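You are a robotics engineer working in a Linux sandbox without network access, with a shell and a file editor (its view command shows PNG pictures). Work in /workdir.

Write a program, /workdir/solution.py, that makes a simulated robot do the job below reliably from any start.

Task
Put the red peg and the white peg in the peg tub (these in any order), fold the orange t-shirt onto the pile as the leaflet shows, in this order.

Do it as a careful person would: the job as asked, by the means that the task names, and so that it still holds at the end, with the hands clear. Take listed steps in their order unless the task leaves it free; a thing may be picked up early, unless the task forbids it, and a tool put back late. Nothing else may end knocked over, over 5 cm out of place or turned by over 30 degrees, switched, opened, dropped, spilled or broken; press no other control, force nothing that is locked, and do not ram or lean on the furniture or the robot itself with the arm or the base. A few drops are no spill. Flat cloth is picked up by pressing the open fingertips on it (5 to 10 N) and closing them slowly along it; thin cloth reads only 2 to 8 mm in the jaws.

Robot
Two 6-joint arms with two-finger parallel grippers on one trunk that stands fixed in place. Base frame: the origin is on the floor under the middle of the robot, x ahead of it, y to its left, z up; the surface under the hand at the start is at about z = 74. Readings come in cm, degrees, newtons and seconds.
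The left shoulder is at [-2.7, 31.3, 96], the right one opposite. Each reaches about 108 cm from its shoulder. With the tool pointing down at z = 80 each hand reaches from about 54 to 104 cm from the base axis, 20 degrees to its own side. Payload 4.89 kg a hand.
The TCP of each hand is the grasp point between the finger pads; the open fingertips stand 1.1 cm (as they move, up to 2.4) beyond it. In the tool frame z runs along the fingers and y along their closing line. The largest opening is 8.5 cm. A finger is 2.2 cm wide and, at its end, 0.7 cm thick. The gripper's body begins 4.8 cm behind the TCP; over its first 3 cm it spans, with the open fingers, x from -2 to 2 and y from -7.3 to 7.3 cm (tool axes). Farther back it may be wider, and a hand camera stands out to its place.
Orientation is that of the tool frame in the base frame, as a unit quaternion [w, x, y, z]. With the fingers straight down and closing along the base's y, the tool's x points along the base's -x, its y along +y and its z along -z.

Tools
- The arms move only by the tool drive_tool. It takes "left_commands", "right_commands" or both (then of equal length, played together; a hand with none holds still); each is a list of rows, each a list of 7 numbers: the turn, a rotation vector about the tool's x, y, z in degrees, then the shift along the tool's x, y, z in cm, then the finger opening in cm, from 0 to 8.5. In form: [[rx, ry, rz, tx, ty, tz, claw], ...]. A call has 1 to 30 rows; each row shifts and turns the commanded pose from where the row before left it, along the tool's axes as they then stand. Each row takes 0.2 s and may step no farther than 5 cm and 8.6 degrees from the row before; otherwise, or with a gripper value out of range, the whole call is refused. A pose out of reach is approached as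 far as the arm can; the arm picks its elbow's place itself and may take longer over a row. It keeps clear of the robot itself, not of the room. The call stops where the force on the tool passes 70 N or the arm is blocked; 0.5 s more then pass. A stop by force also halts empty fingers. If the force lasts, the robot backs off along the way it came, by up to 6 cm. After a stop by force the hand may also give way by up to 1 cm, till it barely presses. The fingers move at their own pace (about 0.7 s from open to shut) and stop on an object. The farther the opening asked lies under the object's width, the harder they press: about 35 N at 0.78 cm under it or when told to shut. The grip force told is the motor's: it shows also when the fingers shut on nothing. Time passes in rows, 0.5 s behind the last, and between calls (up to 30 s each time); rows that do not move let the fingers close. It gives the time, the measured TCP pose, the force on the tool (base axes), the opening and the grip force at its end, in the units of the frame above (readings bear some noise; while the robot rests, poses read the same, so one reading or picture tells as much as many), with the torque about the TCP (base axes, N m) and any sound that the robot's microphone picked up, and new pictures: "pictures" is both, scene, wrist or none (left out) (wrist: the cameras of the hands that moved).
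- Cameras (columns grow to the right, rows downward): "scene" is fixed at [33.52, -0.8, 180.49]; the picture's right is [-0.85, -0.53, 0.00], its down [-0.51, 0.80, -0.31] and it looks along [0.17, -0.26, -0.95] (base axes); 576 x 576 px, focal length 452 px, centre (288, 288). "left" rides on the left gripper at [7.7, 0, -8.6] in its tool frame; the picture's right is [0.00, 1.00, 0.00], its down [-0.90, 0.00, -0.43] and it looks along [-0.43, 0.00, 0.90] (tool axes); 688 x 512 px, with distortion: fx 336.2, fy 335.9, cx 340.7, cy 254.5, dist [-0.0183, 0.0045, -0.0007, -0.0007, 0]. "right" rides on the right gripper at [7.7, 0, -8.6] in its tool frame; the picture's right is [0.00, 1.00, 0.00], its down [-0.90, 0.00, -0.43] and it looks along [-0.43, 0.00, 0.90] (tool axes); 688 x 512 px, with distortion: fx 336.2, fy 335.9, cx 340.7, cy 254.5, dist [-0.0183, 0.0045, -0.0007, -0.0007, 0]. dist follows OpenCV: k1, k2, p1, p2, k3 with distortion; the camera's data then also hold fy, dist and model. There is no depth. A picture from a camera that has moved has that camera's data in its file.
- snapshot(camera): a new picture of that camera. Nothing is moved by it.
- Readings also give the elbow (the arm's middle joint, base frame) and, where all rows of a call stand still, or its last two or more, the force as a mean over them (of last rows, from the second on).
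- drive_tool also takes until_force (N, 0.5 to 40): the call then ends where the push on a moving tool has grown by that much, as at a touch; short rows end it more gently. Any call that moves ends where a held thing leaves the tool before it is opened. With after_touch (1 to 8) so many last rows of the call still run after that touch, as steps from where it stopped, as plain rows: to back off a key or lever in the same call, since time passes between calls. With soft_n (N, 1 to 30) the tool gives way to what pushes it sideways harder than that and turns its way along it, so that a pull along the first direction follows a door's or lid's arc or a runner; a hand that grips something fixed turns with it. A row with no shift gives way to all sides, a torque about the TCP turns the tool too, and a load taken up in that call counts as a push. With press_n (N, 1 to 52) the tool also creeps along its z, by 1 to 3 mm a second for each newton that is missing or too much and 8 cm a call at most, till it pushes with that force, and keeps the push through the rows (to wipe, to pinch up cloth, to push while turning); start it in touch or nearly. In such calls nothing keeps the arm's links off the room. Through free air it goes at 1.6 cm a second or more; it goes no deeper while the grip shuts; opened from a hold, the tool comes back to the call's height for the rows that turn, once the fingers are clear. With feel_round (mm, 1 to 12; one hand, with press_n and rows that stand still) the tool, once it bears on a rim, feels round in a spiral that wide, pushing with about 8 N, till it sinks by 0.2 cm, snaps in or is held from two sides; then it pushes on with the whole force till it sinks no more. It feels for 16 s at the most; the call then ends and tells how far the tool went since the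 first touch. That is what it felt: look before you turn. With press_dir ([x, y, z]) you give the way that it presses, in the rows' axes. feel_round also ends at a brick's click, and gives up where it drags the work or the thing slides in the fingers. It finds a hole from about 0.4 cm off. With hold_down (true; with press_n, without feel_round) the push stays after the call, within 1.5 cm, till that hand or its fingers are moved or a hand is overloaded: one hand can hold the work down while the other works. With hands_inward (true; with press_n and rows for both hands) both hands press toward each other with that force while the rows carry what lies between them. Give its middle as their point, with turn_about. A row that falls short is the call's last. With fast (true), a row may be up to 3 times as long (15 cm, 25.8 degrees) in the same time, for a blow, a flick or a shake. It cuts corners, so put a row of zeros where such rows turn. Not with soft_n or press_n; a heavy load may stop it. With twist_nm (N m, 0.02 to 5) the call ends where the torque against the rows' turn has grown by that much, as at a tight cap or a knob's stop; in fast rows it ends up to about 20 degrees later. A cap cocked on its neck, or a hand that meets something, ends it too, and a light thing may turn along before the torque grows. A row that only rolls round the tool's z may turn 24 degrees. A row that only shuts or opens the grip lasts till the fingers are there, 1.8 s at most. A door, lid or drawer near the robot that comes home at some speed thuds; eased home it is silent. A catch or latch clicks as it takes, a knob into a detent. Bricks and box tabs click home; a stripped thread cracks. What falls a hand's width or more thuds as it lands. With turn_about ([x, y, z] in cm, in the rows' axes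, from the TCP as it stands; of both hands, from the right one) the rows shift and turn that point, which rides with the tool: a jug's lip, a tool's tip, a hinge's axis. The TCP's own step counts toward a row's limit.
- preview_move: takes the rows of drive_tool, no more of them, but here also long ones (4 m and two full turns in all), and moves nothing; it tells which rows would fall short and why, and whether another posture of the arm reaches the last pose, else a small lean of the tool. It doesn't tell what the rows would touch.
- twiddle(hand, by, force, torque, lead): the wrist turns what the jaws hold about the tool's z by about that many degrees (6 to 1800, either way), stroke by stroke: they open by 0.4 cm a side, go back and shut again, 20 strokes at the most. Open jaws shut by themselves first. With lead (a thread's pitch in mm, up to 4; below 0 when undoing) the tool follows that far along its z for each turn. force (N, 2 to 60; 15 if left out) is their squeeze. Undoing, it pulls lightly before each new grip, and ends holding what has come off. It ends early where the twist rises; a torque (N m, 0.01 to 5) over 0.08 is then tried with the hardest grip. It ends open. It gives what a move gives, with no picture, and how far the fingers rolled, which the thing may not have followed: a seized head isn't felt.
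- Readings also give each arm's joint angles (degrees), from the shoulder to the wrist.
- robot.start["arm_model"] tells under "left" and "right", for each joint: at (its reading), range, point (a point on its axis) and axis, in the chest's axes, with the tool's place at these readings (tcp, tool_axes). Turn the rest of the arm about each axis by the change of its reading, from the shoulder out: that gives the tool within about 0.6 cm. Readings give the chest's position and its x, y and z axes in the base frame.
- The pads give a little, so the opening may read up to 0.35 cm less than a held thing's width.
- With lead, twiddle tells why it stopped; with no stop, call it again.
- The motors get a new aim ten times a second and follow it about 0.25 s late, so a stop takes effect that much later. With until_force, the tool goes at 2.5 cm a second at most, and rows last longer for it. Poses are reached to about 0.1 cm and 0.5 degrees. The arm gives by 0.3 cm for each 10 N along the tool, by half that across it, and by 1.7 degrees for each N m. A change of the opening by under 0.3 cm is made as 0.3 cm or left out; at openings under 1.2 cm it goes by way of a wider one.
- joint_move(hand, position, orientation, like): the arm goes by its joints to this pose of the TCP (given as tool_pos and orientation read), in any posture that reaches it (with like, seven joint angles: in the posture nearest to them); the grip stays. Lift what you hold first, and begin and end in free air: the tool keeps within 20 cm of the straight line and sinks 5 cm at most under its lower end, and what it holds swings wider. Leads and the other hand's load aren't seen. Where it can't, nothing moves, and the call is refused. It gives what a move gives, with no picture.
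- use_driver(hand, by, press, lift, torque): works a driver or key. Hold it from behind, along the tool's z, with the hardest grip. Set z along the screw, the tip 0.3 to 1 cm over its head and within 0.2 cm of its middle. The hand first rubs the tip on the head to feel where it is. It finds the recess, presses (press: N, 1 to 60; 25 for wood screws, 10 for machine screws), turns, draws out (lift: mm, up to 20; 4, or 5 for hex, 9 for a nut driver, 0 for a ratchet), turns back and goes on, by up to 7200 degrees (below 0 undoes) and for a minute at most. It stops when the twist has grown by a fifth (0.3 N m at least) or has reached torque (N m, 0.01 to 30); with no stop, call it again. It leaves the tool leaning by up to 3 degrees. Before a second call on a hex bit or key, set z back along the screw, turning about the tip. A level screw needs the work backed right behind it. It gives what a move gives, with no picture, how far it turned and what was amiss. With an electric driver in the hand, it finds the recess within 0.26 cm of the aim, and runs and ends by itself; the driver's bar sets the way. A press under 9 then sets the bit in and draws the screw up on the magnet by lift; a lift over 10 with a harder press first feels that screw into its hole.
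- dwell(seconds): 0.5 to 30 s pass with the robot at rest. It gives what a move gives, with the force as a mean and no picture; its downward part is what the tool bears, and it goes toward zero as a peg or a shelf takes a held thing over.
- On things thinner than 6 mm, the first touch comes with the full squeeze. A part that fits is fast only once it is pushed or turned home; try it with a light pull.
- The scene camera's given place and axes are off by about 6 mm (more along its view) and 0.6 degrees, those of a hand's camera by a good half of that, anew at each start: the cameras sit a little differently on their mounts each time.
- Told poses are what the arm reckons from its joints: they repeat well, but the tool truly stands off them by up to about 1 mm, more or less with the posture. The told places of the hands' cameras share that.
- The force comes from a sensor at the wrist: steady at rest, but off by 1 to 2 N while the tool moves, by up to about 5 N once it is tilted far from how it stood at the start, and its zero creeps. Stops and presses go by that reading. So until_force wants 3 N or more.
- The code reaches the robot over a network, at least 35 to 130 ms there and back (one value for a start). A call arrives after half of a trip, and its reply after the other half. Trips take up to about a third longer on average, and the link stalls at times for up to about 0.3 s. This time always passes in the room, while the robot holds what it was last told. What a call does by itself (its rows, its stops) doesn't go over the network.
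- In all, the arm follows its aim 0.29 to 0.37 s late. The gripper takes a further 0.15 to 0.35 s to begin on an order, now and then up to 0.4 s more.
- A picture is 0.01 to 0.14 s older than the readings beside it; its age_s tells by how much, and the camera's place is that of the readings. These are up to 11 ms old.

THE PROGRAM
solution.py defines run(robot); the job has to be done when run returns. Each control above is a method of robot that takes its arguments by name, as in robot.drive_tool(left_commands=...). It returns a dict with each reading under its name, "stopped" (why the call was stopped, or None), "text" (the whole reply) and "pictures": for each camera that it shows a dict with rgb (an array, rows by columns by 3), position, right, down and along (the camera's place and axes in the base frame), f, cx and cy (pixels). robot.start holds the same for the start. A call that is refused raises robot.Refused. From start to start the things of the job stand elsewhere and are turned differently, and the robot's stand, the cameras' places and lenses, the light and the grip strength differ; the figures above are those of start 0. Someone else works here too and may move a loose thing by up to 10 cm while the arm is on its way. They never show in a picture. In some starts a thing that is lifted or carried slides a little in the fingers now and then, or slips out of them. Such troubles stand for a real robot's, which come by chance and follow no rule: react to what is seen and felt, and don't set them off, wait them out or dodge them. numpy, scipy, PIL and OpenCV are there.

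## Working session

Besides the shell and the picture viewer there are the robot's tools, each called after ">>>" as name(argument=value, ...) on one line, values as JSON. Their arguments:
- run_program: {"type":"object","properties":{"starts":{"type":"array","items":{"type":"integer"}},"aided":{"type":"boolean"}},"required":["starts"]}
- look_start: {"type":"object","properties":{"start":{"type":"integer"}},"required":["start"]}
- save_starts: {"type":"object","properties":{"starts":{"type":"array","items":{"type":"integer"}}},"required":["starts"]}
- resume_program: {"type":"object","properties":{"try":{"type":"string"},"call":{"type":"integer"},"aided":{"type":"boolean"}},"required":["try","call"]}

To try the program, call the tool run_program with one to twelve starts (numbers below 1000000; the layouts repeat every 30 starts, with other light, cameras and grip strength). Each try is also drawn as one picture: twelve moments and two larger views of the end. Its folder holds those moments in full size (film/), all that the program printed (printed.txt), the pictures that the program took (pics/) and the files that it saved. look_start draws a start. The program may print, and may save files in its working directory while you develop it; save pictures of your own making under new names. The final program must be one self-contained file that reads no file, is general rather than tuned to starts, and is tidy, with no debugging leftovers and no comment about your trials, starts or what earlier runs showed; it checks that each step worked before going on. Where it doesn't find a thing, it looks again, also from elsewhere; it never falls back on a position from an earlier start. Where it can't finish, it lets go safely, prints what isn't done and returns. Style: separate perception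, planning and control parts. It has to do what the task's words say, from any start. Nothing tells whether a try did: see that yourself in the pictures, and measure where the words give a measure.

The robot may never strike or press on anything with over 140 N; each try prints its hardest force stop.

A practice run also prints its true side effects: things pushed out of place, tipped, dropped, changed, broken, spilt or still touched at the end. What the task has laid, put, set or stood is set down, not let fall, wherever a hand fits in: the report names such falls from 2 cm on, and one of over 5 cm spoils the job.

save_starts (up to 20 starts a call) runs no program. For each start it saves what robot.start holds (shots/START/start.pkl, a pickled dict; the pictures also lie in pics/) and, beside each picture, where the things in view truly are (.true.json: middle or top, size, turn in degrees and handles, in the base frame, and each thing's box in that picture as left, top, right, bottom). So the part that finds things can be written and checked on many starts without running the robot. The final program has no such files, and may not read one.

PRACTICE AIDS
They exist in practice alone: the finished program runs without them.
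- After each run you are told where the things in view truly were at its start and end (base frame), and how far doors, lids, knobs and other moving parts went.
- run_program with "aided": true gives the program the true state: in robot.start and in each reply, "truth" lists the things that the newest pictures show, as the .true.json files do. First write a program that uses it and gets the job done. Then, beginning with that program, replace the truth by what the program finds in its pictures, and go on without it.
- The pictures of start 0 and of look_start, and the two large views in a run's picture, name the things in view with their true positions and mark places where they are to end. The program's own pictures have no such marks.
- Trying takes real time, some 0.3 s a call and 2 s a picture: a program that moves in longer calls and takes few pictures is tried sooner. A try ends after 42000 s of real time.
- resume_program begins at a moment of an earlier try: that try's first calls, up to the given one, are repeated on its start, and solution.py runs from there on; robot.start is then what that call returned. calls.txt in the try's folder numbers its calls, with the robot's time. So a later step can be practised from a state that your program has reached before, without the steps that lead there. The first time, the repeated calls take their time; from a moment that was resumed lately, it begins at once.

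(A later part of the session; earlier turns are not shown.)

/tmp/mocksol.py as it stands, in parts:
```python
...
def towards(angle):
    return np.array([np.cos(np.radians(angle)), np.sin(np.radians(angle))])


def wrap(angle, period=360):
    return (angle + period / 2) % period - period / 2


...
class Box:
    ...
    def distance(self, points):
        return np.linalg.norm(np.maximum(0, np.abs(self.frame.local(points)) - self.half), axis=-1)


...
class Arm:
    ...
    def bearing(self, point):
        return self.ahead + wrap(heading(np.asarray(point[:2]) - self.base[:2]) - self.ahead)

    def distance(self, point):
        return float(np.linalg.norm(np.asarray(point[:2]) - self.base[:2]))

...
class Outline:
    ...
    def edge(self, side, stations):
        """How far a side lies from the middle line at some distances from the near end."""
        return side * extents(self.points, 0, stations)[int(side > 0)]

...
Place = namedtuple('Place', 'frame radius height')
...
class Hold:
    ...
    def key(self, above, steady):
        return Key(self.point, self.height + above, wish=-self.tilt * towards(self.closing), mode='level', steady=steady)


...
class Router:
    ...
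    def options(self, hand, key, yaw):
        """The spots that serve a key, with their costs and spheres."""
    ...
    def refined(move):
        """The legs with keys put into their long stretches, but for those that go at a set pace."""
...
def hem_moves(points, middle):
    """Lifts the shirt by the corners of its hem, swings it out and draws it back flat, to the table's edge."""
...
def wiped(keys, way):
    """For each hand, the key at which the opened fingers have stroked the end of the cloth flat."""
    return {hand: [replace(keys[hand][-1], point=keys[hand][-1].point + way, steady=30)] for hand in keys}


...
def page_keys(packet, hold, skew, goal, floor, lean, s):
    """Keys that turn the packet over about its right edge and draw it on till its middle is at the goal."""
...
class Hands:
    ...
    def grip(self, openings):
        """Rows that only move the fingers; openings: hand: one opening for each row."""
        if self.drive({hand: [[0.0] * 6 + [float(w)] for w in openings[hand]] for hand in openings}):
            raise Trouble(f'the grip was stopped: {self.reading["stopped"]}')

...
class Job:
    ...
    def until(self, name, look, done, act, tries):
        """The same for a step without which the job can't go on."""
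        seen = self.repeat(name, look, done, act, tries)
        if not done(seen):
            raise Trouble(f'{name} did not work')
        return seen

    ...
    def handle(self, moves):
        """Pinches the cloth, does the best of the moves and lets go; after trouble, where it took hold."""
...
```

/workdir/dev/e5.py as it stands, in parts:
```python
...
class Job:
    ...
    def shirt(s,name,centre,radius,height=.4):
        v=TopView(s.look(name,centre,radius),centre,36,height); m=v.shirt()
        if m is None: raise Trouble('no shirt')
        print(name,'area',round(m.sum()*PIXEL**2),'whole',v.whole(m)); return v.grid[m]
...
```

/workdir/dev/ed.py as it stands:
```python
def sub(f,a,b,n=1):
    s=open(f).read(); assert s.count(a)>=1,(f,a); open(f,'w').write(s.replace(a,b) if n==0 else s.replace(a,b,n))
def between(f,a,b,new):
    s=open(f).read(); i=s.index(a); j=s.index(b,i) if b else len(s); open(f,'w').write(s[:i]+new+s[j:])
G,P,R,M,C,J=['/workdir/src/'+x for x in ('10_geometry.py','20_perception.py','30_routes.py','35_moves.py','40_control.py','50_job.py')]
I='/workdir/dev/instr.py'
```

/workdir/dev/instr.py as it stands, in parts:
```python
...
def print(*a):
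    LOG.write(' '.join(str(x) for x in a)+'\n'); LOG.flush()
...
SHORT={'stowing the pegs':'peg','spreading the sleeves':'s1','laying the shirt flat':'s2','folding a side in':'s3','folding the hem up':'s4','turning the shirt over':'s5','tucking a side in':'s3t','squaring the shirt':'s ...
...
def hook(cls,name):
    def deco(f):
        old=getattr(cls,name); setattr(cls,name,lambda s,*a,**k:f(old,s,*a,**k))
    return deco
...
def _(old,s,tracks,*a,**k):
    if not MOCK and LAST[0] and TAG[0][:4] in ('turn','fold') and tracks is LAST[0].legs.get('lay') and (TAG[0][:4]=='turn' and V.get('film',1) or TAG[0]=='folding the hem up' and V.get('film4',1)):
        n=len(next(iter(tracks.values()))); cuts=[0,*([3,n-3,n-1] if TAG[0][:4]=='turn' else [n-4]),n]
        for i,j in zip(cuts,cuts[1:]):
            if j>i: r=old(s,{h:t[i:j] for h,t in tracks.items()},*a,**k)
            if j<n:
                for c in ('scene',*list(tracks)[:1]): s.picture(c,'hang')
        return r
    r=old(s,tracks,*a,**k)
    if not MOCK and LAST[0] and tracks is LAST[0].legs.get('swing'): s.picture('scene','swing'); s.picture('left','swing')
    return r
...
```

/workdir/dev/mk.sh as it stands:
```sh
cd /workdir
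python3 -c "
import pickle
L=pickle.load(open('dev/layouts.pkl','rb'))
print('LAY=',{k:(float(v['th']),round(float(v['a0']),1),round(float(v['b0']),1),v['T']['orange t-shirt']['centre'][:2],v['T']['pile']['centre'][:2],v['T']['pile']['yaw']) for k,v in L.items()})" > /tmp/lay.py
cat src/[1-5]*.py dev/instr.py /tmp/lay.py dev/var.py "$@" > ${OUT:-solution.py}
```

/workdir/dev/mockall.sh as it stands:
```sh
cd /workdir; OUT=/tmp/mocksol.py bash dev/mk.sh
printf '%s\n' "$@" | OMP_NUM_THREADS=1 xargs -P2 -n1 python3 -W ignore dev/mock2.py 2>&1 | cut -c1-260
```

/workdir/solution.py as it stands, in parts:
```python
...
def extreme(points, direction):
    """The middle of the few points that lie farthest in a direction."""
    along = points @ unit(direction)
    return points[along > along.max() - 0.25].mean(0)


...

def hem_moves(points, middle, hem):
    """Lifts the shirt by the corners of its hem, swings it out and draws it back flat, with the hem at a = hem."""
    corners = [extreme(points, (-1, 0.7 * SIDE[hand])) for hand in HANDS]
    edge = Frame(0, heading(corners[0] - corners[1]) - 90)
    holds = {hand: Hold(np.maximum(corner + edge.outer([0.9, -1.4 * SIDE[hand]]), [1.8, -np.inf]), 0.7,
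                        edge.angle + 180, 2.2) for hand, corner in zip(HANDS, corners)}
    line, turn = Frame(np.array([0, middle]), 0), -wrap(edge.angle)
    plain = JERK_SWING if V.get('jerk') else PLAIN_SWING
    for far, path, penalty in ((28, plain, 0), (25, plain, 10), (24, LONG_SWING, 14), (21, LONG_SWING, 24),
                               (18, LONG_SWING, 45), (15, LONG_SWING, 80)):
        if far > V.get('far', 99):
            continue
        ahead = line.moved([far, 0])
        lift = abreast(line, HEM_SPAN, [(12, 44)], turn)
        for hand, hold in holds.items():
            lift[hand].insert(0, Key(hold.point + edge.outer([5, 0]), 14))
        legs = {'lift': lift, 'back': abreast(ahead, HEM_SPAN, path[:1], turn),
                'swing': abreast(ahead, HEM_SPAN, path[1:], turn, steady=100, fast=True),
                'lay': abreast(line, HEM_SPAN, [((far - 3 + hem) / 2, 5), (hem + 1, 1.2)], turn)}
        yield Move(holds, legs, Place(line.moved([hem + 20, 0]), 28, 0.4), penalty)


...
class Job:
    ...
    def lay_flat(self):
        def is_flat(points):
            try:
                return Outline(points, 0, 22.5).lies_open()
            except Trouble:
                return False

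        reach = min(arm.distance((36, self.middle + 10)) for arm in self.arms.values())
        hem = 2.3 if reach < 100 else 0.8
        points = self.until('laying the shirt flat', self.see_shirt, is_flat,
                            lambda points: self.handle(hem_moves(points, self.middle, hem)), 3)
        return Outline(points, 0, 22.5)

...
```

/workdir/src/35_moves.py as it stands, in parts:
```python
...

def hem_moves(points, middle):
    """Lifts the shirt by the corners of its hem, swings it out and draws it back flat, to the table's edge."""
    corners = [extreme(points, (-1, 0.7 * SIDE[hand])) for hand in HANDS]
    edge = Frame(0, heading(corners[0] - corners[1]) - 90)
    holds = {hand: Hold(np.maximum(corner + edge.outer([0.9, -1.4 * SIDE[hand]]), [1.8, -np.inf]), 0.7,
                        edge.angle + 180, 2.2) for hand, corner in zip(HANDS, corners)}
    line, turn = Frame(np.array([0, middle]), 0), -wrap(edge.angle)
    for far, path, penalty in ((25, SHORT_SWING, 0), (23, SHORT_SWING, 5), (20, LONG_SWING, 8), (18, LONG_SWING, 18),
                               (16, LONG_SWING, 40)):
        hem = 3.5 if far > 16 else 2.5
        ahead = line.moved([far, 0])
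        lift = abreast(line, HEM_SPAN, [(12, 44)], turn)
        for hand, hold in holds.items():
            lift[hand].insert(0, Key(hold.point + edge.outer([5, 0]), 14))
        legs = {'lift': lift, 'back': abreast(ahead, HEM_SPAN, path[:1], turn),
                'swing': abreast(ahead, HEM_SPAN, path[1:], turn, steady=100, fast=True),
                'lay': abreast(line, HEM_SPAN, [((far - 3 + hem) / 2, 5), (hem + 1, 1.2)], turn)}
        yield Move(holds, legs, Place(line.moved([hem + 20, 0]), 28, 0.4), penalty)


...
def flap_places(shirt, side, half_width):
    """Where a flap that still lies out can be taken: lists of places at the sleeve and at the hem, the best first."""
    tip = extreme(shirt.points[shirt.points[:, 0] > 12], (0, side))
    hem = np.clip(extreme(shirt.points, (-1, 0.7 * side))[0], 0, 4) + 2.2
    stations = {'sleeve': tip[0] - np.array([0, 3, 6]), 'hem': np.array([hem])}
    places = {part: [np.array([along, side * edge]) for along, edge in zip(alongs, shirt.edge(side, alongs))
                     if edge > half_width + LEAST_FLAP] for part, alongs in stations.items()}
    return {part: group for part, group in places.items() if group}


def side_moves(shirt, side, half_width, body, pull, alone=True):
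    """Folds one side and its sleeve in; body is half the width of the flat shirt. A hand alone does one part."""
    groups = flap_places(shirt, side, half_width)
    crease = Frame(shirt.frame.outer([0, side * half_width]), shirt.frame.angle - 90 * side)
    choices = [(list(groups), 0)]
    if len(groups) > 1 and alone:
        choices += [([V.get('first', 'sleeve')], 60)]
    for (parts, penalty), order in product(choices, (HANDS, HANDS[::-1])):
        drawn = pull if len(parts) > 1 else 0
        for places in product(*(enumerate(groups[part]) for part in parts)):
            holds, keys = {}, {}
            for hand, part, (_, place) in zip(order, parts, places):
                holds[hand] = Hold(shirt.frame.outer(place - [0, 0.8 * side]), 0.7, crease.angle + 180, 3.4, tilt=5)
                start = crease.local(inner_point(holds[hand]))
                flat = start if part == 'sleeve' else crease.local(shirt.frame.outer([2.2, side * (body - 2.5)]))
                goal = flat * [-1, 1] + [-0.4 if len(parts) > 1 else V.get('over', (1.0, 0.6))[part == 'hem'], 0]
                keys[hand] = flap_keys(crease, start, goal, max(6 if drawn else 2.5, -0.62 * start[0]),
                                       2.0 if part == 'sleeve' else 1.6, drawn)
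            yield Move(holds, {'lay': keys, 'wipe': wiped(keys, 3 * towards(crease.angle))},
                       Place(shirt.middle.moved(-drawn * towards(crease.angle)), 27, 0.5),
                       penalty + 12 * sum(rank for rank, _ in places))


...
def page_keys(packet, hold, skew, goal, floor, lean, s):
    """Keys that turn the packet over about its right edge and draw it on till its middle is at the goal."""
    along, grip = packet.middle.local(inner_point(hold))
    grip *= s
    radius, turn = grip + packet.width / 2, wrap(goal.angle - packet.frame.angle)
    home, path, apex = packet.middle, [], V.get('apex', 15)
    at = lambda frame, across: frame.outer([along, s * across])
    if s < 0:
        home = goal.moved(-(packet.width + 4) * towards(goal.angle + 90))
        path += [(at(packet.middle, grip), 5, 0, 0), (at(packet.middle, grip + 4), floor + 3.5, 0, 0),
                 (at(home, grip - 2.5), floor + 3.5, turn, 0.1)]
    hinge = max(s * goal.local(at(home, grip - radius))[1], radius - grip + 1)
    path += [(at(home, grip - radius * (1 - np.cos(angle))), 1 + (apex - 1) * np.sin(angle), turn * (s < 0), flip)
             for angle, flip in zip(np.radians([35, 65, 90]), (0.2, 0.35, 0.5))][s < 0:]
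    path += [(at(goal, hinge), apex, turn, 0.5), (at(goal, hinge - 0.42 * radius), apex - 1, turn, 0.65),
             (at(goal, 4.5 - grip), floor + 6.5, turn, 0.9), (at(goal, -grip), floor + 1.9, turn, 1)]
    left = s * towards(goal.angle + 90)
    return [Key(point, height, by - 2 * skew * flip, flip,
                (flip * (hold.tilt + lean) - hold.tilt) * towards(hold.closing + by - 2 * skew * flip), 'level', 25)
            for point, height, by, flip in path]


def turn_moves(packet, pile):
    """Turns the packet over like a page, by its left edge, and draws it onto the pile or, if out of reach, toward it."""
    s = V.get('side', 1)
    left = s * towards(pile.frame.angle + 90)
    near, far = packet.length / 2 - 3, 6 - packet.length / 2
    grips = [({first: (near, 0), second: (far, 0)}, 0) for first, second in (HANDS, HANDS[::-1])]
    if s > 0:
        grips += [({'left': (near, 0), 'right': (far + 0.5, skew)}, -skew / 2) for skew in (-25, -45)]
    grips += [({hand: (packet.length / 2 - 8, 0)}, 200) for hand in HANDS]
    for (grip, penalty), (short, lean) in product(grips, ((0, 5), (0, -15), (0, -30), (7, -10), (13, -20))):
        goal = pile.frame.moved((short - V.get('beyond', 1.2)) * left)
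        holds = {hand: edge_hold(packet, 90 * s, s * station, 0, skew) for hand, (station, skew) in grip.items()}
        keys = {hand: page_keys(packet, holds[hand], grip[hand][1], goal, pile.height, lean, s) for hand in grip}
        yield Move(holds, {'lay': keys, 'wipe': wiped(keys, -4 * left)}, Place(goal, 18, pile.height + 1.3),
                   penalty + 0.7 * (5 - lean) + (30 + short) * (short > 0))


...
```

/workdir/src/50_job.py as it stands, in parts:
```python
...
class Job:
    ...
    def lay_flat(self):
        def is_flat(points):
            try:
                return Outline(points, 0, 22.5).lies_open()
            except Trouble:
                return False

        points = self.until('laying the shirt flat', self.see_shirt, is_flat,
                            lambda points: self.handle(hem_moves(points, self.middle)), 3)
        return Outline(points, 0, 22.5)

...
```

```bash
cd /workdir; cat > /tmp/e.py <<'E'
from ed import *
sub(M,"((0, 5), (0, -15), (0, -30), (7, -10), (13, -20))","((0, 5), (0, -15), (0, -30), (9, -25), (14, -33))")
sub(M,"keys = {hand: page_keys(packet, holds[hand], grip[hand][1], goal, pile.height, lean, s) for hand in grip}",
      "keys = {hand: page_keys(packet, holds[hand], grip[hand][1], goal, pile.height, lean if hand == 'left' else 5, s)\n                for hand in grip}")
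sub(M,"tip[0] - np.array([0, 3, 6])","tip[0] - np.array(V.get('places', [0, 3, 6, 10]))")
sub(M,"choices += [([V.get('first', 'sleeve')], 60)]","choices += [([V.get('first', 'sleeve')], 60), (['hem'], 200)]")
sub(M,"def hem_moves(points, middle):","def hem_moves(points, middle, hem):")
sub(M,"        hem = 3.5 if far > 16 else 2.5\n","")
sub(M,"to the table's edge.","with the hem at a = hem.")
sub(J,'''        points = self.until('laying the shirt flat', self.see_shirt, is_flat,
                            lambda points: self.handle(hem_moves(points, self.middle)), 3)''','''        reach = min(arm.distance((36, self.middle + 10)) for arm in self.arms.values())
        hem = np.interp(reach, [100, 108], [3.5, 2.2])
        points = self.until('laying the shirt flat', self.see_shirt, is_flat,
                            lambda points: self.handle(hem_moves(points, self.middle, hem)), 3)''')
E
dev/py /tmp/e.py; time bash dev/mockall.sh 2 20 0 18 25 9 3 7 23 29 11 22 13
```

```text
20 t 199 cpu 43 peg:0.3 peg:0.2 s1:3.5 s2:15.6 s2:5.3 s3:5.7(9.3s) s3:5.3 s4:16.7 s5:204.3/200.0
2 t 231 cpu 54 peg:0.2 peg:0.2 s1:37.9/11 s2:202.2/5 s2:NONE s3:38.5/12(17.6s) s3:108.3/96 s3:62.7/60 s3t:2.7 s4:11.9 s5:205.3/200.0
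0 t 222 cpu 41 peg:0.5 peg:2.1 s1:2.8 s2:6.6 s2:3.6 s3:4.4 s3:3.6 s4:7.6 s5:78.5/60.0(16.6s) s6:42.6/40
18 t 233 cpu 40 peg:0.1 peg:0.1 s1:52.3/8 s2:127.9/5 s2:NONE s3:13.7 s3:101.9/84 s3:62.3/60 s3t:1.1 s4:8.8 s5:204.5/200.0
25 t 254 cpu 56 peg:0.1 peg:0.2 s1:79.1/60 s1:23.6/4 s2:132.5/5 s2:NONE s3:11.3 s3:105.0/96 s3:62.5/60(18.7s) s3t:2.0 s4:11.4 s5:204.7/200.0
3 t 232 cpu 40 peg:0.1 peg:0.2 s1:30.6 s2:103.3/5 s2:NONE s3:9.5 s3:91.4/72 s3:61.9/60 s3t:0.8 s4:8.1 s5:203.7/200.0
9 t 239 cpu 93 peg:0.1 peg:7.4 s1:21.7 s2:82.6/5 s2:NONE s3:7.5 s3:78.4/60(18.7s) s3:58.1(38.2s) s4:6.2 s5:45.7/22.5
7 t 202 cpu 45 peg:0.1 peg:0.2 s1:14.6 s2:76.5/5 s2:NONE s3:5.9 s3:70.0/36(14.8s) s4:6.3 s5:38.3/22.5
23 t 220 cpu 61 peg:0.1 peg:1.7 s1:13.1 s2:56.0 s2:NONE s3:5.8(9.2s) s3:57.0(23.1s) s4:5.3 s5:37.7/22.5
29 t 212 cpu 83 peg:0.1 peg:0.2 s1:8.3 s2:55.4/5 s2:NONE s3:5.0 s3:61.3(17.9s) s4:5.6 s5:34.4/22.5(36.6s)
11 t 237 cpu 67 peg:0.1 peg:7.6 s1:11.4 s2:84.1/5 s2:NONE s3:8.1 s3:78.0/60(8.3s) s3:63.2(26.8s) s4:6.2 s5:50.8/22.5
22 t 203 cpu 44 peg:0.5 peg:0.6 s1:0.6 s2:0.4 s2:3.5 s3:6.1 s3:3.4 s4:3.3 s5:37.0/24.5(26.3s)
13 t 208 cpu 38 peg:10.9/6.2 peg:5.6 s1:0.6 s2:18.1 s2:7.6 s3:7.5 s3:7.2 s4:4.1 s5:52.1/24.5(15.5s)
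real	5m54.996s
user	11m4.833s
sys	0m32.667s
```

```bash
cd /workdir; cat > /tmp/e.py <<'E'
from ed import *
sub(M,"(9, -25), (14, -33))","(8, -20), (15, -30))")
sub(M,"'wipe': wiped(keys, -4 * left)}, Place(goal","'wipe': wiped(keys, (-1 if short else -4) * left)}, Place(goal")
sub(M,"""towards(hold.closing + by - 2 * skew * flip), 'level', 25)
""","""towards(hold.closing + by - 2 * skew * flip),
                *(('free', 8) if skew and flip <= 0.5 else ('level', 25)))
""")
E
dev/py /tmp/e.py; time bash dev/mockall.sh 2 20 18 25 3 0;  V="dict(side=-1,gap=5,pre=-1.3)" bash dev/mockall.sh 2 18 25 3 9 29
```

```text
20 t 199 cpu 33 peg:0.3 peg:0.2 s1:3.5 s2:15.6 s2:5.3 s3:5.7 s3:5.3 s4:16.7 s5:204.3/200.0
2 t 231 cpu 43 peg:0.2 peg:0.2 s1:37.9/11 s2:202.2/5 s2:NONE s3:38.5/12(14.6s) s3:108.3/96 s3:62.7/60 s3t:2.7 s4:11.9 s5:205.3/200.0
18 t 233 cpu 37 peg:0.1 peg:0.1 s1:52.3/8 s2:127.9/5 s2:NONE s3:13.7 s3:101.9/84 s3:62.3/60 s3t:1.1 s4:8.8 s5:204.5/200.0
25 t 254 cpu 56 peg:0.1 peg:0.2 s1:79.1/60 s1:23.6/4 s2:132.5/5 s2:NONE s3:11.3 s3:105.0/96 s3:62.5/60(18.6s) s3t:2.0 s4:11.4 s5:204.7/200.0
3 t 237 cpu 42 peg:0.1 peg:0.2 s1:30.6 s2:103.3/5 s2:NONE s3:9.5 s3:91.4/72 s3:61.9/60 s3t:0.8 s4:8.1 s5:63.9/22.5
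0 t 221 cpu 37 peg:0.5 peg:2.1 s1:2.8 s2:6.6 s2:3.6 s3:4.4 s3:3.6 s4:7.6 s5:72.9/55.5(15.8s) s6:42.7/40
18 t 238 cpu 42 peg:0.1 peg:0.1 s1:52.3/8 s2:127.9/5 s2:NONE s3:18.4 s3:105.5/96 s3:62.4/60 s3t:2.0 s4:11.8 s5:10.9(11.1s)
  layout 2 turning the shirt over t 226.2 gap [5.8 4.  3. ] [(np.float64(58.7), -30), (np.float64(81.7), 119)]
2 t 237 cpu 56 peg:0.2 peg:0.2 s1:37.9/11 s2:202.2/5 s2:NONE s3:51.3/24(21.7s) s3:111.7/96 s3:63.0/60 s3t:3.7 s4:17.2 s5:21.5(10.8s)
25 t 251 cpu 44 peg:0.1 peg:0.2 s1:79.1/60 s1:23.6/4 s2:132.5/5 s2:NONE s3:13.5 s3:107.1/96 s3:62.4/60 s3t:2.5 s4:12.5 s5:12.7(9.5s)
3 t 240 cpu 45 peg:0.1 peg:0.2 s1:30.6 s2:103.3/5 s2:NONE s3:12.3 s3:94.8/72 s3:62.3/60 s3t:0.8 s4:10.0 s5:13.2(10.6s)
9 t 246 cpu 52 peg:0.1 peg:7.4 s1:21.7 s2:82.6/5 s2:NONE s3:8.7 s3:82.2/60 s3:61.9/60 s3t:0.4 s4:6.5 s5:11.3(14.1s)
29 t 214 cpu 68 peg:0.1 peg:0.2 s1:8.3 s2:55.4/5 s2:NONE s3:5.9(8.1s) s3:71.8(22.8s) s4:6.0 s5:13.6(13.2s)
real	2m17.525s
user	3m56.979s
sys	0m9.883s
```

```bash
cd /workdir; cat >> dev/instr.py <<'E'
@hook(Router,'plan')
def _(old,s,start,move):
    p=old(s,start,move)
    if V.get('why')==SHORT.get(TAG[0]) and p is None:
        legs=s.refined(move)
        for hand,hold in move.holds.items():
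            keys=[hold.key(hold.hover,.5),hold.key(0,30)]+[k for l in legs.values() for k in l[hand]]
            for q in (90,-90):
                b=s.arms[hand].bearing(hold.point); y=b+wrap(hold.closing+q-b)
                print('        why',round(move.penalty,1),hand,round(y),[len(s.options(hand,k,y+k.turn).spots) for k in keys])
    return p
E
V="dict(verbose=1,why='s5')" bash dev/mockall.sh 20; grep -E "why (6[0-9]|5[0-9])" /tmp/mock/20/log.txt | head -40
```

```text
20 t 199 cpu 35 peg:0.3 peg:0.2 s1:3.5 s2:15.6 s2:5.3 s3:5.7 s3:5.3 s4:16.7 s5:204.3/200.0
        why 55.5 left -179 [27, 23, 27, 27, 27, 27, 27, 23, 0, 0, 0]
        why 55.5 left 1 [22, 19, 24, 27, 27, 27, 27, 23, 0, 0, 0]
        why 55.5 right 181 [26, 24, 16, 0, 0, 0, 0, 0, 0, 0, 0]
        why 55.5 right 1 [27, 25, 27, 24, 22, 19, 19, 20, 23, 27, 27]
        why 55.5 right 181 [27, 23, 17, 0, 0, 0, 0, 0, 0, 0, 0]
        why 55.5 right 1 [22, 19, 21, 18, 15, 12, 11, 13, 19, 21, 22]
        why 55.5 left -179 [26, 24, 27, 27, 25, 27, 26, 14, 0, 0, 0]
        why 55.5 left 1 [27, 25, 27, 27, 25, 27, 26, 14, 0, 0, 0]
        why 68.0 left -179 [27, 23, 27, 27, 27, 27, 27, 23, 0, 0, 0]
        why 68.0 left 1 [22, 19, 24, 27, 27, 27, 27, 23, 0, 0, 0]
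        why 68.0 right 156 [27, 26, 57, 32, 12, 6, 0, 0, 0, 0, 0]
        why 68.0 right -24 [27, 26, 79, 75, 73, 69, 19, 21, 27, 27, 27]
        why 69.5 left -179 [27, 23, 27, 27, 27, 27, 27, 27, 23, 3, 0]
        why 69.5 left 1 [22, 19, 24, 27, 27, 27, 27, 27, 21, 3, 0]
        why 69.5 right 181 [26, 24, 16, 0, 0, 0, 0, 0, 0, 0, 0]
        why 69.5 right 1 [27, 25, 27, 24, 22, 19, 19, 19, 20, 21, 22]
        why 69.5 right 181 [27, 23, 17, 0, 0, 0, 0, 0, 0, 0, 0]
        why 69.5 right 1 [22, 19, 21, 18, 15, 12, 11, 12, 15, 15, 16]
        why 69.5 left -179 [26, 24, 27, 27, 27, 27, 27, 24, 15, 0, 0]
        why 69.5 left 1 [27, 25, 27, 27, 27, 27, 27, 24, 15, 0, 0]
```

```bash
cd /workdir; cat > /tmp/e.py <<'E'
from ed import *
sub(M,"(15, -30))","(14, -38))")
sub(I,"[3,n-3,n-1] if","[n-7,n-4,n-1] if")
E
dev/py /tmp/e.py
cat > dev/var.py <<'E'
LW=dict(side=-1,gap=5,pre=-1.3)
VAR={2:dict(LW),
     18:dict(LW,first='hem',over=(2.5,1.0)),
     25:dict(LW,places=[6,10,0,3],upscoop=0),
     9:dict(LW,tilt=8),
     1:dict(),
     29:dict(),
     7:dict(upscoop=0),
     20:dict(),
     0:dict(),
     17:dict(),
     13:dict(misfit=0.5,shifts=1),
     14:dict(misfit=0.5,shifts=1,beyond=-1.5)}
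E
OFF="1.0,2.0" bash dev/mockall.sh 2 18 25 9 1 29 7 20 0 17 13 14
```

```text
18 t 256 cpu 47 peg:0.1 peg:0.1 s1:52.3/8 s2:127.9/5 s2:NONE s3:18.4 s3:61.9/60 s3:43.5/24 s3t:2.0 s4:11.8 s5:10.9(13.0s) s6:6.0
  layout 2 turning the shirt over t 226.2 gap [5.8 4.  3. ] [(np.float64(58.7), -30), (np.float64(81.7), 119)]
2 t 256 cpu 59 peg:0.2 peg:0.2 s1:37.9/11 s2:202.2/5 s2:NONE s3:51.3/24(20.7s) s3:111.7/96 s3:63.0/60 s3t:3.7 s4:17.2 s5:21.5(9.8s) s6:6.5
25 t 271 cpu 50 peg:0.1 peg:0.2 s1:79.1/60 s1:23.6/4 s2:132.5/5 s2:NONE s3:9.1 s3:83.1/72 s3:62.4/60 s3t:2.5 s4:12.5 s5:12.7(9.6s) s6:6.7
9 t 264 cpu 59 peg:0.1 peg:7.4 s1:21.7 s2:82.6/5 s2:NONE s3:8.7 s3:82.2/60 s3:61.9/60 s3t:0.4 s4:6.5 s5:6.4 s6:19.7(13.9s)
1 t 231 cpu 110 peg:0.1 peg:0.1 s1:19.5 s2:80.9/5 s2:NONE s3:7.7(8.9s) s3:76.0/60(22.2s) s3:59.2(46.8s) s4:6.2 s5:45.6/22.5
29 t 212 cpu 102 peg:0.1 peg:0.2 s1:8.3 s2:55.4/5(8.6s) s2:NONE s3:5.0(9.1s) s3:61.3(21.3s) s4:5.6 s5:36.3/22.5(45.8s)
7 t 202 cpu 57 peg:0.1 peg:0.2 s1:14.6 s2:76.5/5 s2:NONE s3:5.9 s3:70.0/36(18.6s) s4:6.3 s5:40.2/22.5
20 t 223 cpu 59 peg:0.3 peg:0.2 s1:3.5 s2:15.6 s2:5.3 s3:5.7(8.1s) s3:5.3 s4:16.7 s5:118.2/74.1(26.0s) s6:42.7/40
0 t 221 cpu 39 peg:0.5 peg:2.1 s1:2.8 s2:6.6 s2:3.6 s3:4.4 s3:3.6 s4:7.6 s5:72.9/55.5(16.3s) s6:42.6/40
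17 t 231 cpu 75 peg:0.3 peg:0.2 s1:2.6 s2:25.0 s2:NONE(35.6s) s3:3.3 s3:5.9 s4:17.2 s5:18.7(11.3s)
13 t 229 cpu 61 peg:10.9/6.2 peg:5.6 s1:0.6 s2:18.1 s2:7.6 s3:7.5 s3:7.2 s4:4.1 s5:52.1/24.5(16.4s) s6:6.2(19.1s)
14 t 240 cpu 55 peg:0.3 peg:1.7 s1:0.5 s2:11.0 s2:7.5 s3:3.5 s3:7.5 s4:3.8 s5:14.3(15.6s) s6:8.7(16.0s)
```

```bash
cd /workdir; cat > /tmp/e.py <<'E'
from ed import *
sub(M,"""    tip = extreme(shirt.points[shirt.points[:, 0] > 12], (0, side))
""","""    tip = extreme(shirt.points[shirt.points[:, 0] > 20], (0, side))[0]
""")
sub(M,"""'sleeve': tip[0] - np.array(V.get('places', [0, 3, 6, 10])), 'hem': np.array([hem])}""",
"""'sleeve': [tip - back for back in V.get('places', (0, 3, 6, 10)) if tip - back > 18], 'hem': [hem]}""")
E
dev/py /tmp/e.py; bash dev/mockall.sh 1 25; bash dev/mk.sh; python3 -c "import ast;ast.parse(open('/workdir/solution.py').read())"
```

```text
25 t 251 cpu 45 peg:0.1 peg:0.2 s1:79.1/60 s1:23.6/4 s2:132.5/5 s2:NONE s3:9.1 s3:83.1/72 s3:2.0 s3t:2.5 s4:12.5 s5:12.7(10.5s)
1 t 235 cpu 59 peg:0.1 peg:0.1 s1:19.5 s2:80.9/5 s2:NONE s3:7.7(8.2s) s3:76.0/60(20.4s) s3:1.9 s3t:0.4 s4:6.2 s5:45.6/22.5
```

>>> run_program(starts=[152,168,175,159,151,179,157,170,150,167,163,164], aided=true)

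```text
start 152: the program ran to its end; ended at 436 s after 278 calls; force stops 0; side effects: none; picture: runs/013_start152/film.png
truly, at the start (base frame, cm): red peg middle [70.5, 2.4, 79.0], turned -118.0 degrees; peg tub top [91.7, -17.8, 74.4], turned -156.0 degrees; white peg middle [73.5, -4.1, 79.0], turned -138.0 degrees; orange t-shirt middle [87.7, 21.4, 77.2], its own corners (two of the hem, then the upper outer ends) [[93.6, 16.1, 74.1], [87.9, 20.7, 74.1], [91.3, 31.9, 74.1], [86.1, 12.1, 74.1]], the middle of its top edge [83.5, 29.0, 74.5], 21% lying open; folded blue t-shirt middle [71.5, -1.0, 77.1], turned -129.0 degrees; folded blue t-shirt middle [73.0, -1.2, 75.0], turned -132.0 degrees; peg tub middle [91.7, -17.8, 76.5], turned -156.0 degrees
truly, at the end (base frame, cm): red peg middle [91.4, -16.7, 75.2], turned -162.0 degrees; peg tub top [91.7, -17.8, 74.4], turned -156.0 degrees; white peg middle [93.0, -19.7, 75.2], turned -156.0 degrees; orange t-shirt middle [70.3, 0.8, 79.2], its own corners (two of the hem, then the upper outer ends) [[79.6, -6.0, 78.9], [69.8, -12.5, 79.2], [64.4, -0.2, 78.5], [76.5, 5.0, 78.6]], the middle of its top edge [78.6, -6.7, 79.8], 29% lying open

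start 168: the program ran to its end; ended at 477 s after 280 calls; force stops 0; side effects: none; picture: runs/013_start168/film.png
truly, at the start (base frame, cm): red peg middle [67.1, -1.3, 79.0], turned -130.0 degrees; peg tub top [84.1, -19.7, 74.4], turned -136.0 degrees; white peg middle [68.7, -8.3, 79.0], turned -150.0 degrees; orange t-shirt middle [95.8, 18.0, 77.2], its own corners (two of the hem, then the upper outer ends) [[103.1, 14.9, 74.1], [96.3, 17.4, 74.1], [95.8, 29.1, 74.1], [97.3, 8.7, 74.1]], the middle of its top edge [89.3, 23.8, 74.5], 20% lying open; folded blue t-shirt middle [67.4, -4.9, 77.1], turned -141.0 degrees; folded blue t-shirt middle [67.9, -5.8, 75.0], turned -144.0 degrees
truly, at the end (base frame, cm): red peg middle [83.6, -18.4, 75.2], turned -136.0 degrees; peg tub top [84.1, -19.7, 74.4], turned -136.0 degrees; white peg middle [85.6, -21.2, 75.2], turned -137.0 degrees; orange t-shirt middle [67.3, -2.6, 79.0], its own corners (two of the hem, then the upper outer ends) [[75.7, -7.6, 79.4], [66.2, -14.5, 79.5], [65.0, -8.6, 79.5], [70.7, -5.1, 78.7]], the middle of its top edge [74.7, -11.2, 78.3], 30% lying open

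start 175: the program ran to its end; ended at 447 s after 264 calls; force stops 0; side effects: tee pile was pushed out of place; picture: runs/013_start175/film.png
truly, at the start (base frame, cm): red peg middle [66.6, -8.9, 79.0], turned -122.0 degrees; peg tub top [87.7, -26.3, 74.4], turned -163.0 degrees; white peg middle [69.2, -15.5, 79.0], turned -142.0 degrees; orange t-shirt middle [100.9, 19.8, 77.2], its own corners (two of the hem, then the upper outer ends) [[107.5, 15.3, 74.1], [101.3, 19.1, 74.1], [103.1, 30.6, 74.1], [100.6, 10.3, 74.1]], the middle of its top edge [95.7, 26.7, 74.5], 21% lying open; folded blue t-shirt middle [67.4, -12.3, 77.1], turned -133.0 degrees; folded blue t-shirt middle [68.5, -12.7, 75.0], turned -135.0 degrees; peg tub middle [87.7, -26.3, 76.5], turned -163.0 degrees
truly, at the end (base frame, cm): red peg middle [87.2, -24.6, 75.2], turned -166.0 degrees; peg tub top [87.7, -26.3, 74.4], turned -163.0 degrees; white peg middle [88.2, -27.8, 75.2], turned -160.0 degrees; orange t-shirt middle [80.7, 3.1, 75.3], its own corners (two of the hem, then the upper outer ends) [[86.6, -3.1, 74.6], [91.8, 11.0, 75.6], [86.8, 12.0, 74.1], [78.3, -1.4, 75.8]], the middle of its top edge [90.7, -5.6, 74.2], 33% lying open

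start 159: the program ran to its end; ended at 147 s after 125 calls; force stops 0; side effects: none; picture: runs/013_start159/film.png
truly, at the start (base frame, cm): red peg middle [59.5, -1.1, 79.0], turned -124.0 degrees; peg tub top [75.2, -22.0, 74.4], turned -150.0 degrees; white peg middle [61.8, -7.9, 79.0], turned -144.0 degrees; orange t-shirt middle [89.7, 19.2, 77.2], its own corners (two of the hem, then the upper outer ends) [[97.0, 15.9, 74.1], [90.2, 18.6, 74.1], [89.9, 30.2, 74.1], [91.1, 9.8, 74.1]], the middle of its top edge [83.3, 25.1, 74.5], 20% lying open; folded blue t-shirt middle [60.1, -4.6, 77.1], turned -135.0 degrees; folded blue t-shirt middle [61.1, -5.1, 75.0], turned -138.0 degrees; peg tub middle [75.2, -22.0, 76.5], turned -150.0 degrees
truly, at the end (base frame, cm): red peg middle [59.6, -1.0, 79.0], turned -124.0 degrees; peg tub top [75.2, -22.0, 74.4], turned -150.0 degrees; white peg middle [59.6, -5.7, 79.0], turned -148.0 degrees; orange t-shirt middle [89.7, 19.2, 77.2], its own corners (two of the hem, then the upper outer ends) [[97.0, 15.9, 74.1], [90.2, 18.6, 74.1], [89.9, 30.2, 74.1], [91.1, 9.8, 74.1]], the middle of its top edge [83.3, 25.1, 74.5], 20% lying open

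start 151: the program ran to its end; ended at 455 s after 253 calls; force stops 0; side effects: none; picture: runs/013_start151/film.png
truly, at the start (base frame, cm): red peg middle [58.4, -1.0, 79.0], turned -124.0 degrees; peg tub top [81.5, -21.1, 74.4], turned -149.0 degrees; white peg middle [60.7, -7.8, 79.0], turned -144.0 degrees; orange t-shirt middle [88.8, 22.1, 77.2], its own corners (two of the hem, then the upper outer ends) [[95.5, 17.9, 74.1], [89.2, 21.4, 74.1], [90.5, 33.0, 74.1], [88.8, 12.7, 74.1]], the middle of its top edge [83.3, 28.9, 74.5], 21% lying open; folded blue t-shirt middle [59.0, -4.6, 77.1], turned -135.0 degrees; folded blue t-shirt middle [60.0, -5.0, 75.0], turned -137.0 degrees; peg tub middle [81.5, -21.1, 76.5], turned -149.0 degrees
truly, at the end (base frame, cm): red peg middle [81.3, -19.7, 75.2], turned -147.0 degrees; peg tub top [81.5, -21.1, 74.4], turned -149.0 degrees; white peg middle [82.7, -23.0, 75.2], turned -152.0 degrees; orange t-shirt middle [58.2, -2.0, 79.4], its own corners (two of the hem, then the upper outer ends) [[67.1, -0.7, 77.9], [59.6, -4.9, 78.3], [62.4, -4.1, 78.9], [62.1, -4.6, 79.3]], the middle of its top edge [66.8, -10.3, 78.3], 28% lying open

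start 179: the program ran to its end; ended at 539 s after 291 calls; force stops 0; side effects: none; picture: runs/013_start179/film.png
truly, at the start (base frame, cm): red peg middle [54.6, -6.6, 79.0], turned -120.0 degrees; peg tub top [74.9, -28.0, 74.4], turned -128.0 degrees; white peg middle [57.4, -13.2, 79.0], turned -140.0 degrees; orange t-shirt middle [86.0, 20.7, 77.2], its own corners (two of the hem, then the upper outer ends) [[90.7, 14.2, 74.1], [86.1, 19.9, 74.1], [91.7, 30.1, 74.1], [82.5, 11.9, 74.1]], the middle of its top edge [83.4, 29.0, 74.5], 21% lying open; folded blue t-shirt middle [55.5, -10.1, 77.1], turned -131.0 degrees; folded blue t-shirt middle [56.8, -10.5, 75.0], turned -134.0 degrees; peg tub middle [74.9, -28.0, 76.5], turned -128.0 degrees
truly, at the end (base frame, cm): red peg middle [74.0, -26.8, 75.2], turned -130.0 degrees; peg tub top [74.9, -28.0, 74.4], turned -128.0 degrees; white peg middle [76.6, -29.1, 75.2], turned -132.0 degrees; orange t-shirt middle [54.5, -9.6, 79.2], its own corners (two of the hem, then the upper outer ends) [[66.0, -12.4, 79.6], [59.3, -19.7, 79.5], [59.4, -8.1, 78.7], [55.5, -11.0, 79.8]], the middle of its top edge [60.7, -17.2, 78.9], 28% lying open

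start 157: the program ran to its end; ended at 253 s after 142 calls; force stops 0; side effects: none; picture: runs/013_start157/film.png
truly, at the start (base frame, cm): red peg middle [59.0, -7.6, 79.0], turned -123.0 degrees; peg tub top [74.8, -31.6, 74.4], turned -144.0 degrees; white peg middle [61.4, -14.4, 79.0], turned -143.0 degrees; orange t-shirt middle [85.0, 11.5, 77.2], its own corners (two of the hem, then the upper outer ends) [[92.6, 9.0, 74.1], [85.5, 10.9, 74.1], [84.0, 22.5, 74.1], [87.3, 2.3, 74.1]], the middle of its top edge [78.0, 16.7, 74.5], 20% lying open; folded blue t-shirt middle [59.7, -11.1, 77.1], turned -134.0 degrees; folded blue t-shirt middle [60.7, -11.6, 75.0], turned -137.0 degrees; peg tub middle [74.8, -31.6, 76.5], turned -144.0 degrees
truly, at the end (base frame, cm): red peg middle [73.9, -30.6, 75.2], turned -143.0 degrees; peg tub top [74.8, -31.6, 74.4], turned -144.0 degrees; white peg middle [76.0, -33.2, 75.2], turned -146.0 degrees; orange t-shirt middle [88.7, 6.9, 74.6], its own corners (two of the hem, then the upper outer ends) [[66.7, 10.1, 75.2], [85.6, 30.5, 74.1], [109.5, 14.0, 74.4], [81.9, -16.3, 74.4]], the middle of its top edge [101.4, -7.8, 74.2], 86% lying open

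start 170: the program ran to its end; ended at 440 s after 258 calls; force stops 0; side effects: none; picture: runs/013_start170/film.png
truly, at the start (base frame, cm): red peg middle [37.6, -63.2, 79.0], turned -71.0 degrees; peg tub top [67.8, -68.1, 74.4], turned -65.0 degrees; white peg middle [44.4, -65.4, 79.0], turned -91.0 degrees; orange t-shirt middle [39.2, -33.9, 77.2], its own corners (two of the hem, then the upper outer ends) [[46.8, -36.0, 74.1], [39.7, -34.4, 74.1], [37.7, -23.0, 74.1], [41.9, -43.0, 74.1]], the middle of its top edge [32.0, -29.0, 74.5], 20% lying open; folded blue t-shirt middle [40.8, -64.8, 77.1], turned -82.0 degrees; folded blue t-shirt middle [41.9, -63.8, 75.0], turned -85.0 degrees
truly, at the end (base frame, cm): red peg middle [66.2, -68.4, 75.2], turned -62.0 degrees; peg tub top [67.8, -68.1, 74.4], turned -65.0 degrees; white peg middle [69.6, -67.2, 75.2], turned -67.0 degrees; orange t-shirt middle [37.9, -60.8, 78.4], its own corners (two of the hem, then the upper outer ends) [[39.1, -44.7, 75.4], [40.9, -55.0, 75.3], [43.8, -63.2, 78.8], [37.0, -52.3, 76.1]], the middle of its top edge [50.6, -64.2, 78.3], 36% lying open; folded blue t-shirt middle [40.8, -65.0, 77.1], turned -81.0 degrees; folded blue t-shirt middle [41.9, -63.8, 75.0], turned -84.0 degrees

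start 150: the program ran to its end; ended at 360 s after 229 calls; force stops 0; side effects: none; picture: runs/013_start150/film.png
truly, at the start (base frame, cm): red peg middle [37.1, -48.9, 79.0], turned -74.0 degrees; peg tub top [67.7, -43.5, 74.4], turned -98.0 degrees; white peg middle [43.8, -51.5, 79.0], turned -94.0 degrees; orange t-shirt middle [37.2, -8.6, 77.2], its own corners (two of the hem, then the upper outer ends) [[45.1, -8.5, 74.1], [37.8, -9.0, 74.1], [32.6, 1.4, 74.1], [42.4, -16.5, 74.1]], the middle of its top edge [28.9, -6.0, 74.5], 20% lying open
truly, at the end (base frame, cm): red peg middle [66.0, -43.5, 75.2], turned -102.0 degrees; peg tub top [67.8, -43.5, 74.4], turned -98.0 degrees; white peg middle [69.2, -43.5, 75.2], turned -98.0 degrees; orange t-shirt middle [50.0, -13.2, 74.7], its own corners (two of the hem, then the upper outer ends) [[28.6, -18.3, 74.7], [27.9, -10.1, 75.5], [60.0, -14.2, 75.4], [61.2, -10.8, 74.9]], the middle of its top edge [69.6, -13.2, 74.3], 54% lying open

start 167: the program ran to its end; ended at 450 s after 235 calls; force stops 0; side effects: peg tub was pushed out of place; picture: runs/013_start167/film.png
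truly, at the start (base frame, cm): red peg middle [37.5, 0.1, 79.0], turned -76.0 degrees; peg tub top [65.6, 4.5, 74.4], turned -93.0 degrees; white peg middle [44.1, -2.7, 79.0], turned -96.0 degrees; orange t-shirt middle [41.6, 38.5, 77.2], its own corners (two of the hem, then the upper outer ends) [[49.0, 35.6, 74.1], [42.0, 37.9, 74.1], [41.1, 49.5, 74.1], [43.4, 29.2, 74.1]], the middle of its top edge [34.8, 44.0, 74.5], 20% lying open; peg tub middle [65.6, 4.5, 76.5], turned -93.0 degrees; folded blue t-shirt middle [40.5, -1.8, 77.1], turned -87.0 degrees; folded blue t-shirt middle [41.7, -1.2, 75.0], turned -90.0 degrees
truly, at the end (base frame, cm): red peg middle [68.4, 18.6, 75.2], turned -94.0 degrees; peg tub top [72.0, 16.9, 74.4], turned -91.0 degrees; white peg middle [69.7, 14.9, 75.2], turned -100.0 degrees; orange t-shirt middle [34.5, 23.5, 72.7], its own corners (two of the hem, then the upper outer ends) [[21.9, 15.3, 61.5], [21.3, 24.7, 60.8], [43.6, 23.4, 75.9], [38.4, 29.0, 74.7]], the middle of its top edge [51.3, 29.0, 74.2], 36% lying open

start 163: the program ran to its end; ended at 338 s after 224 calls; force stops 0; side effects: none; picture: runs/013_start163/film.png
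truly, at the start (base frame, cm): red peg middle [67.1, -34.6, 79.0], turned -75.0 degrees; peg tub top [94.5, -36.9, 74.4], turned -102.0 degrees; white peg middle [73.7, -37.2, 79.0], turned -95.0 degrees; orange t-shirt middle [70.4, 0.4, 77.2], its own corners (two of the hem, then the upper outer ends) [[78.3, -0.1, 74.1], [71.0, 0.0, 74.1], [66.6, 10.8, 74.1], [75.0, -7.9, 74.1]], the middle of its top edge [62.3, 3.6, 74.5], 21% lying open; folded blue t-shirt middle [70.2, -36.4, 77.1], turned -85.0 degrees; folded blue t-shirt middle [71.4, -35.7, 75.0], turned -88.0 degrees
truly, at the end (base frame, cm): red peg middle [92.9, -36.5, 75.2], turned -101.0 degrees; peg tub top [94.5, -36.9, 74.4], turned -102.0 degrees; white peg middle [96.3, -37.0, 75.2], turned -103.0 degrees; orange t-shirt middle [67.6, -35.7, 78.8], its own corners (two of the hem, then the upper outer ends) [[76.0, -25.7, 76.2], [78.3, -38.2, 79.4], [69.0, -31.4, 79.2], [71.2, -36.2, 79.9]], the middle of its top edge [78.1, -33.4, 78.4], 29% lying open

start 164: the program ran to its end; ended at 437 s after 271 calls; force stops 0; side effects: none; picture: runs/013_start164/film.png
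truly, at the start (base frame, cm): red peg middle [52.8, -10.4, 79.0], turned -73.0 degrees; peg tub top [81.4, -9.5, 74.4], turned -118.0 degrees; white peg middle [59.5, -12.8, 79.0], turned -93.0 degrees; orange t-shirt middle [57.0, 19.2, 77.2], its own corners (two of the hem, then the upper outer ends) [[64.5, 16.7, 74.1], [57.5, 18.7, 74.1], [56.0, 30.2, 74.1], [59.2, 10.1, 74.1]], the middle of its top edge [50.0, 24.5, 74.5], 20% lying open; folded blue t-shirt middle [55.9, -12.1, 77.1], turned -84.0 degrees; folded blue t-shirt middle [57.1, -11.2, 75.0], turned -86.0 degrees; peg tub middle [81.4, -9.5, 76.5], turned -118.0 degrees; leaflet middle [105.7, 22.0, 87.3], turned -84.0 degrees
truly, at the end (base frame, cm): red peg middle [79.8, -9.2, 75.2], turned -117.0 degrees; peg tub top [81.4, -9.5, 74.4], turned -118.0 degrees; white peg middle [83.1, -10.3, 75.2], turned -119.0 degrees; orange t-shirt middle [52.6, -9.7, 79.1], its own corners (two of the hem, then the upper outer ends) [[60.2, -0.7, 74.9], [56.1, -6.8, 78.6], [59.5, -10.0, 78.2], [53.4, -9.8, 80.3]], the middle of its top edge [64.7, -6.8, 78.3], 32% lying open
```

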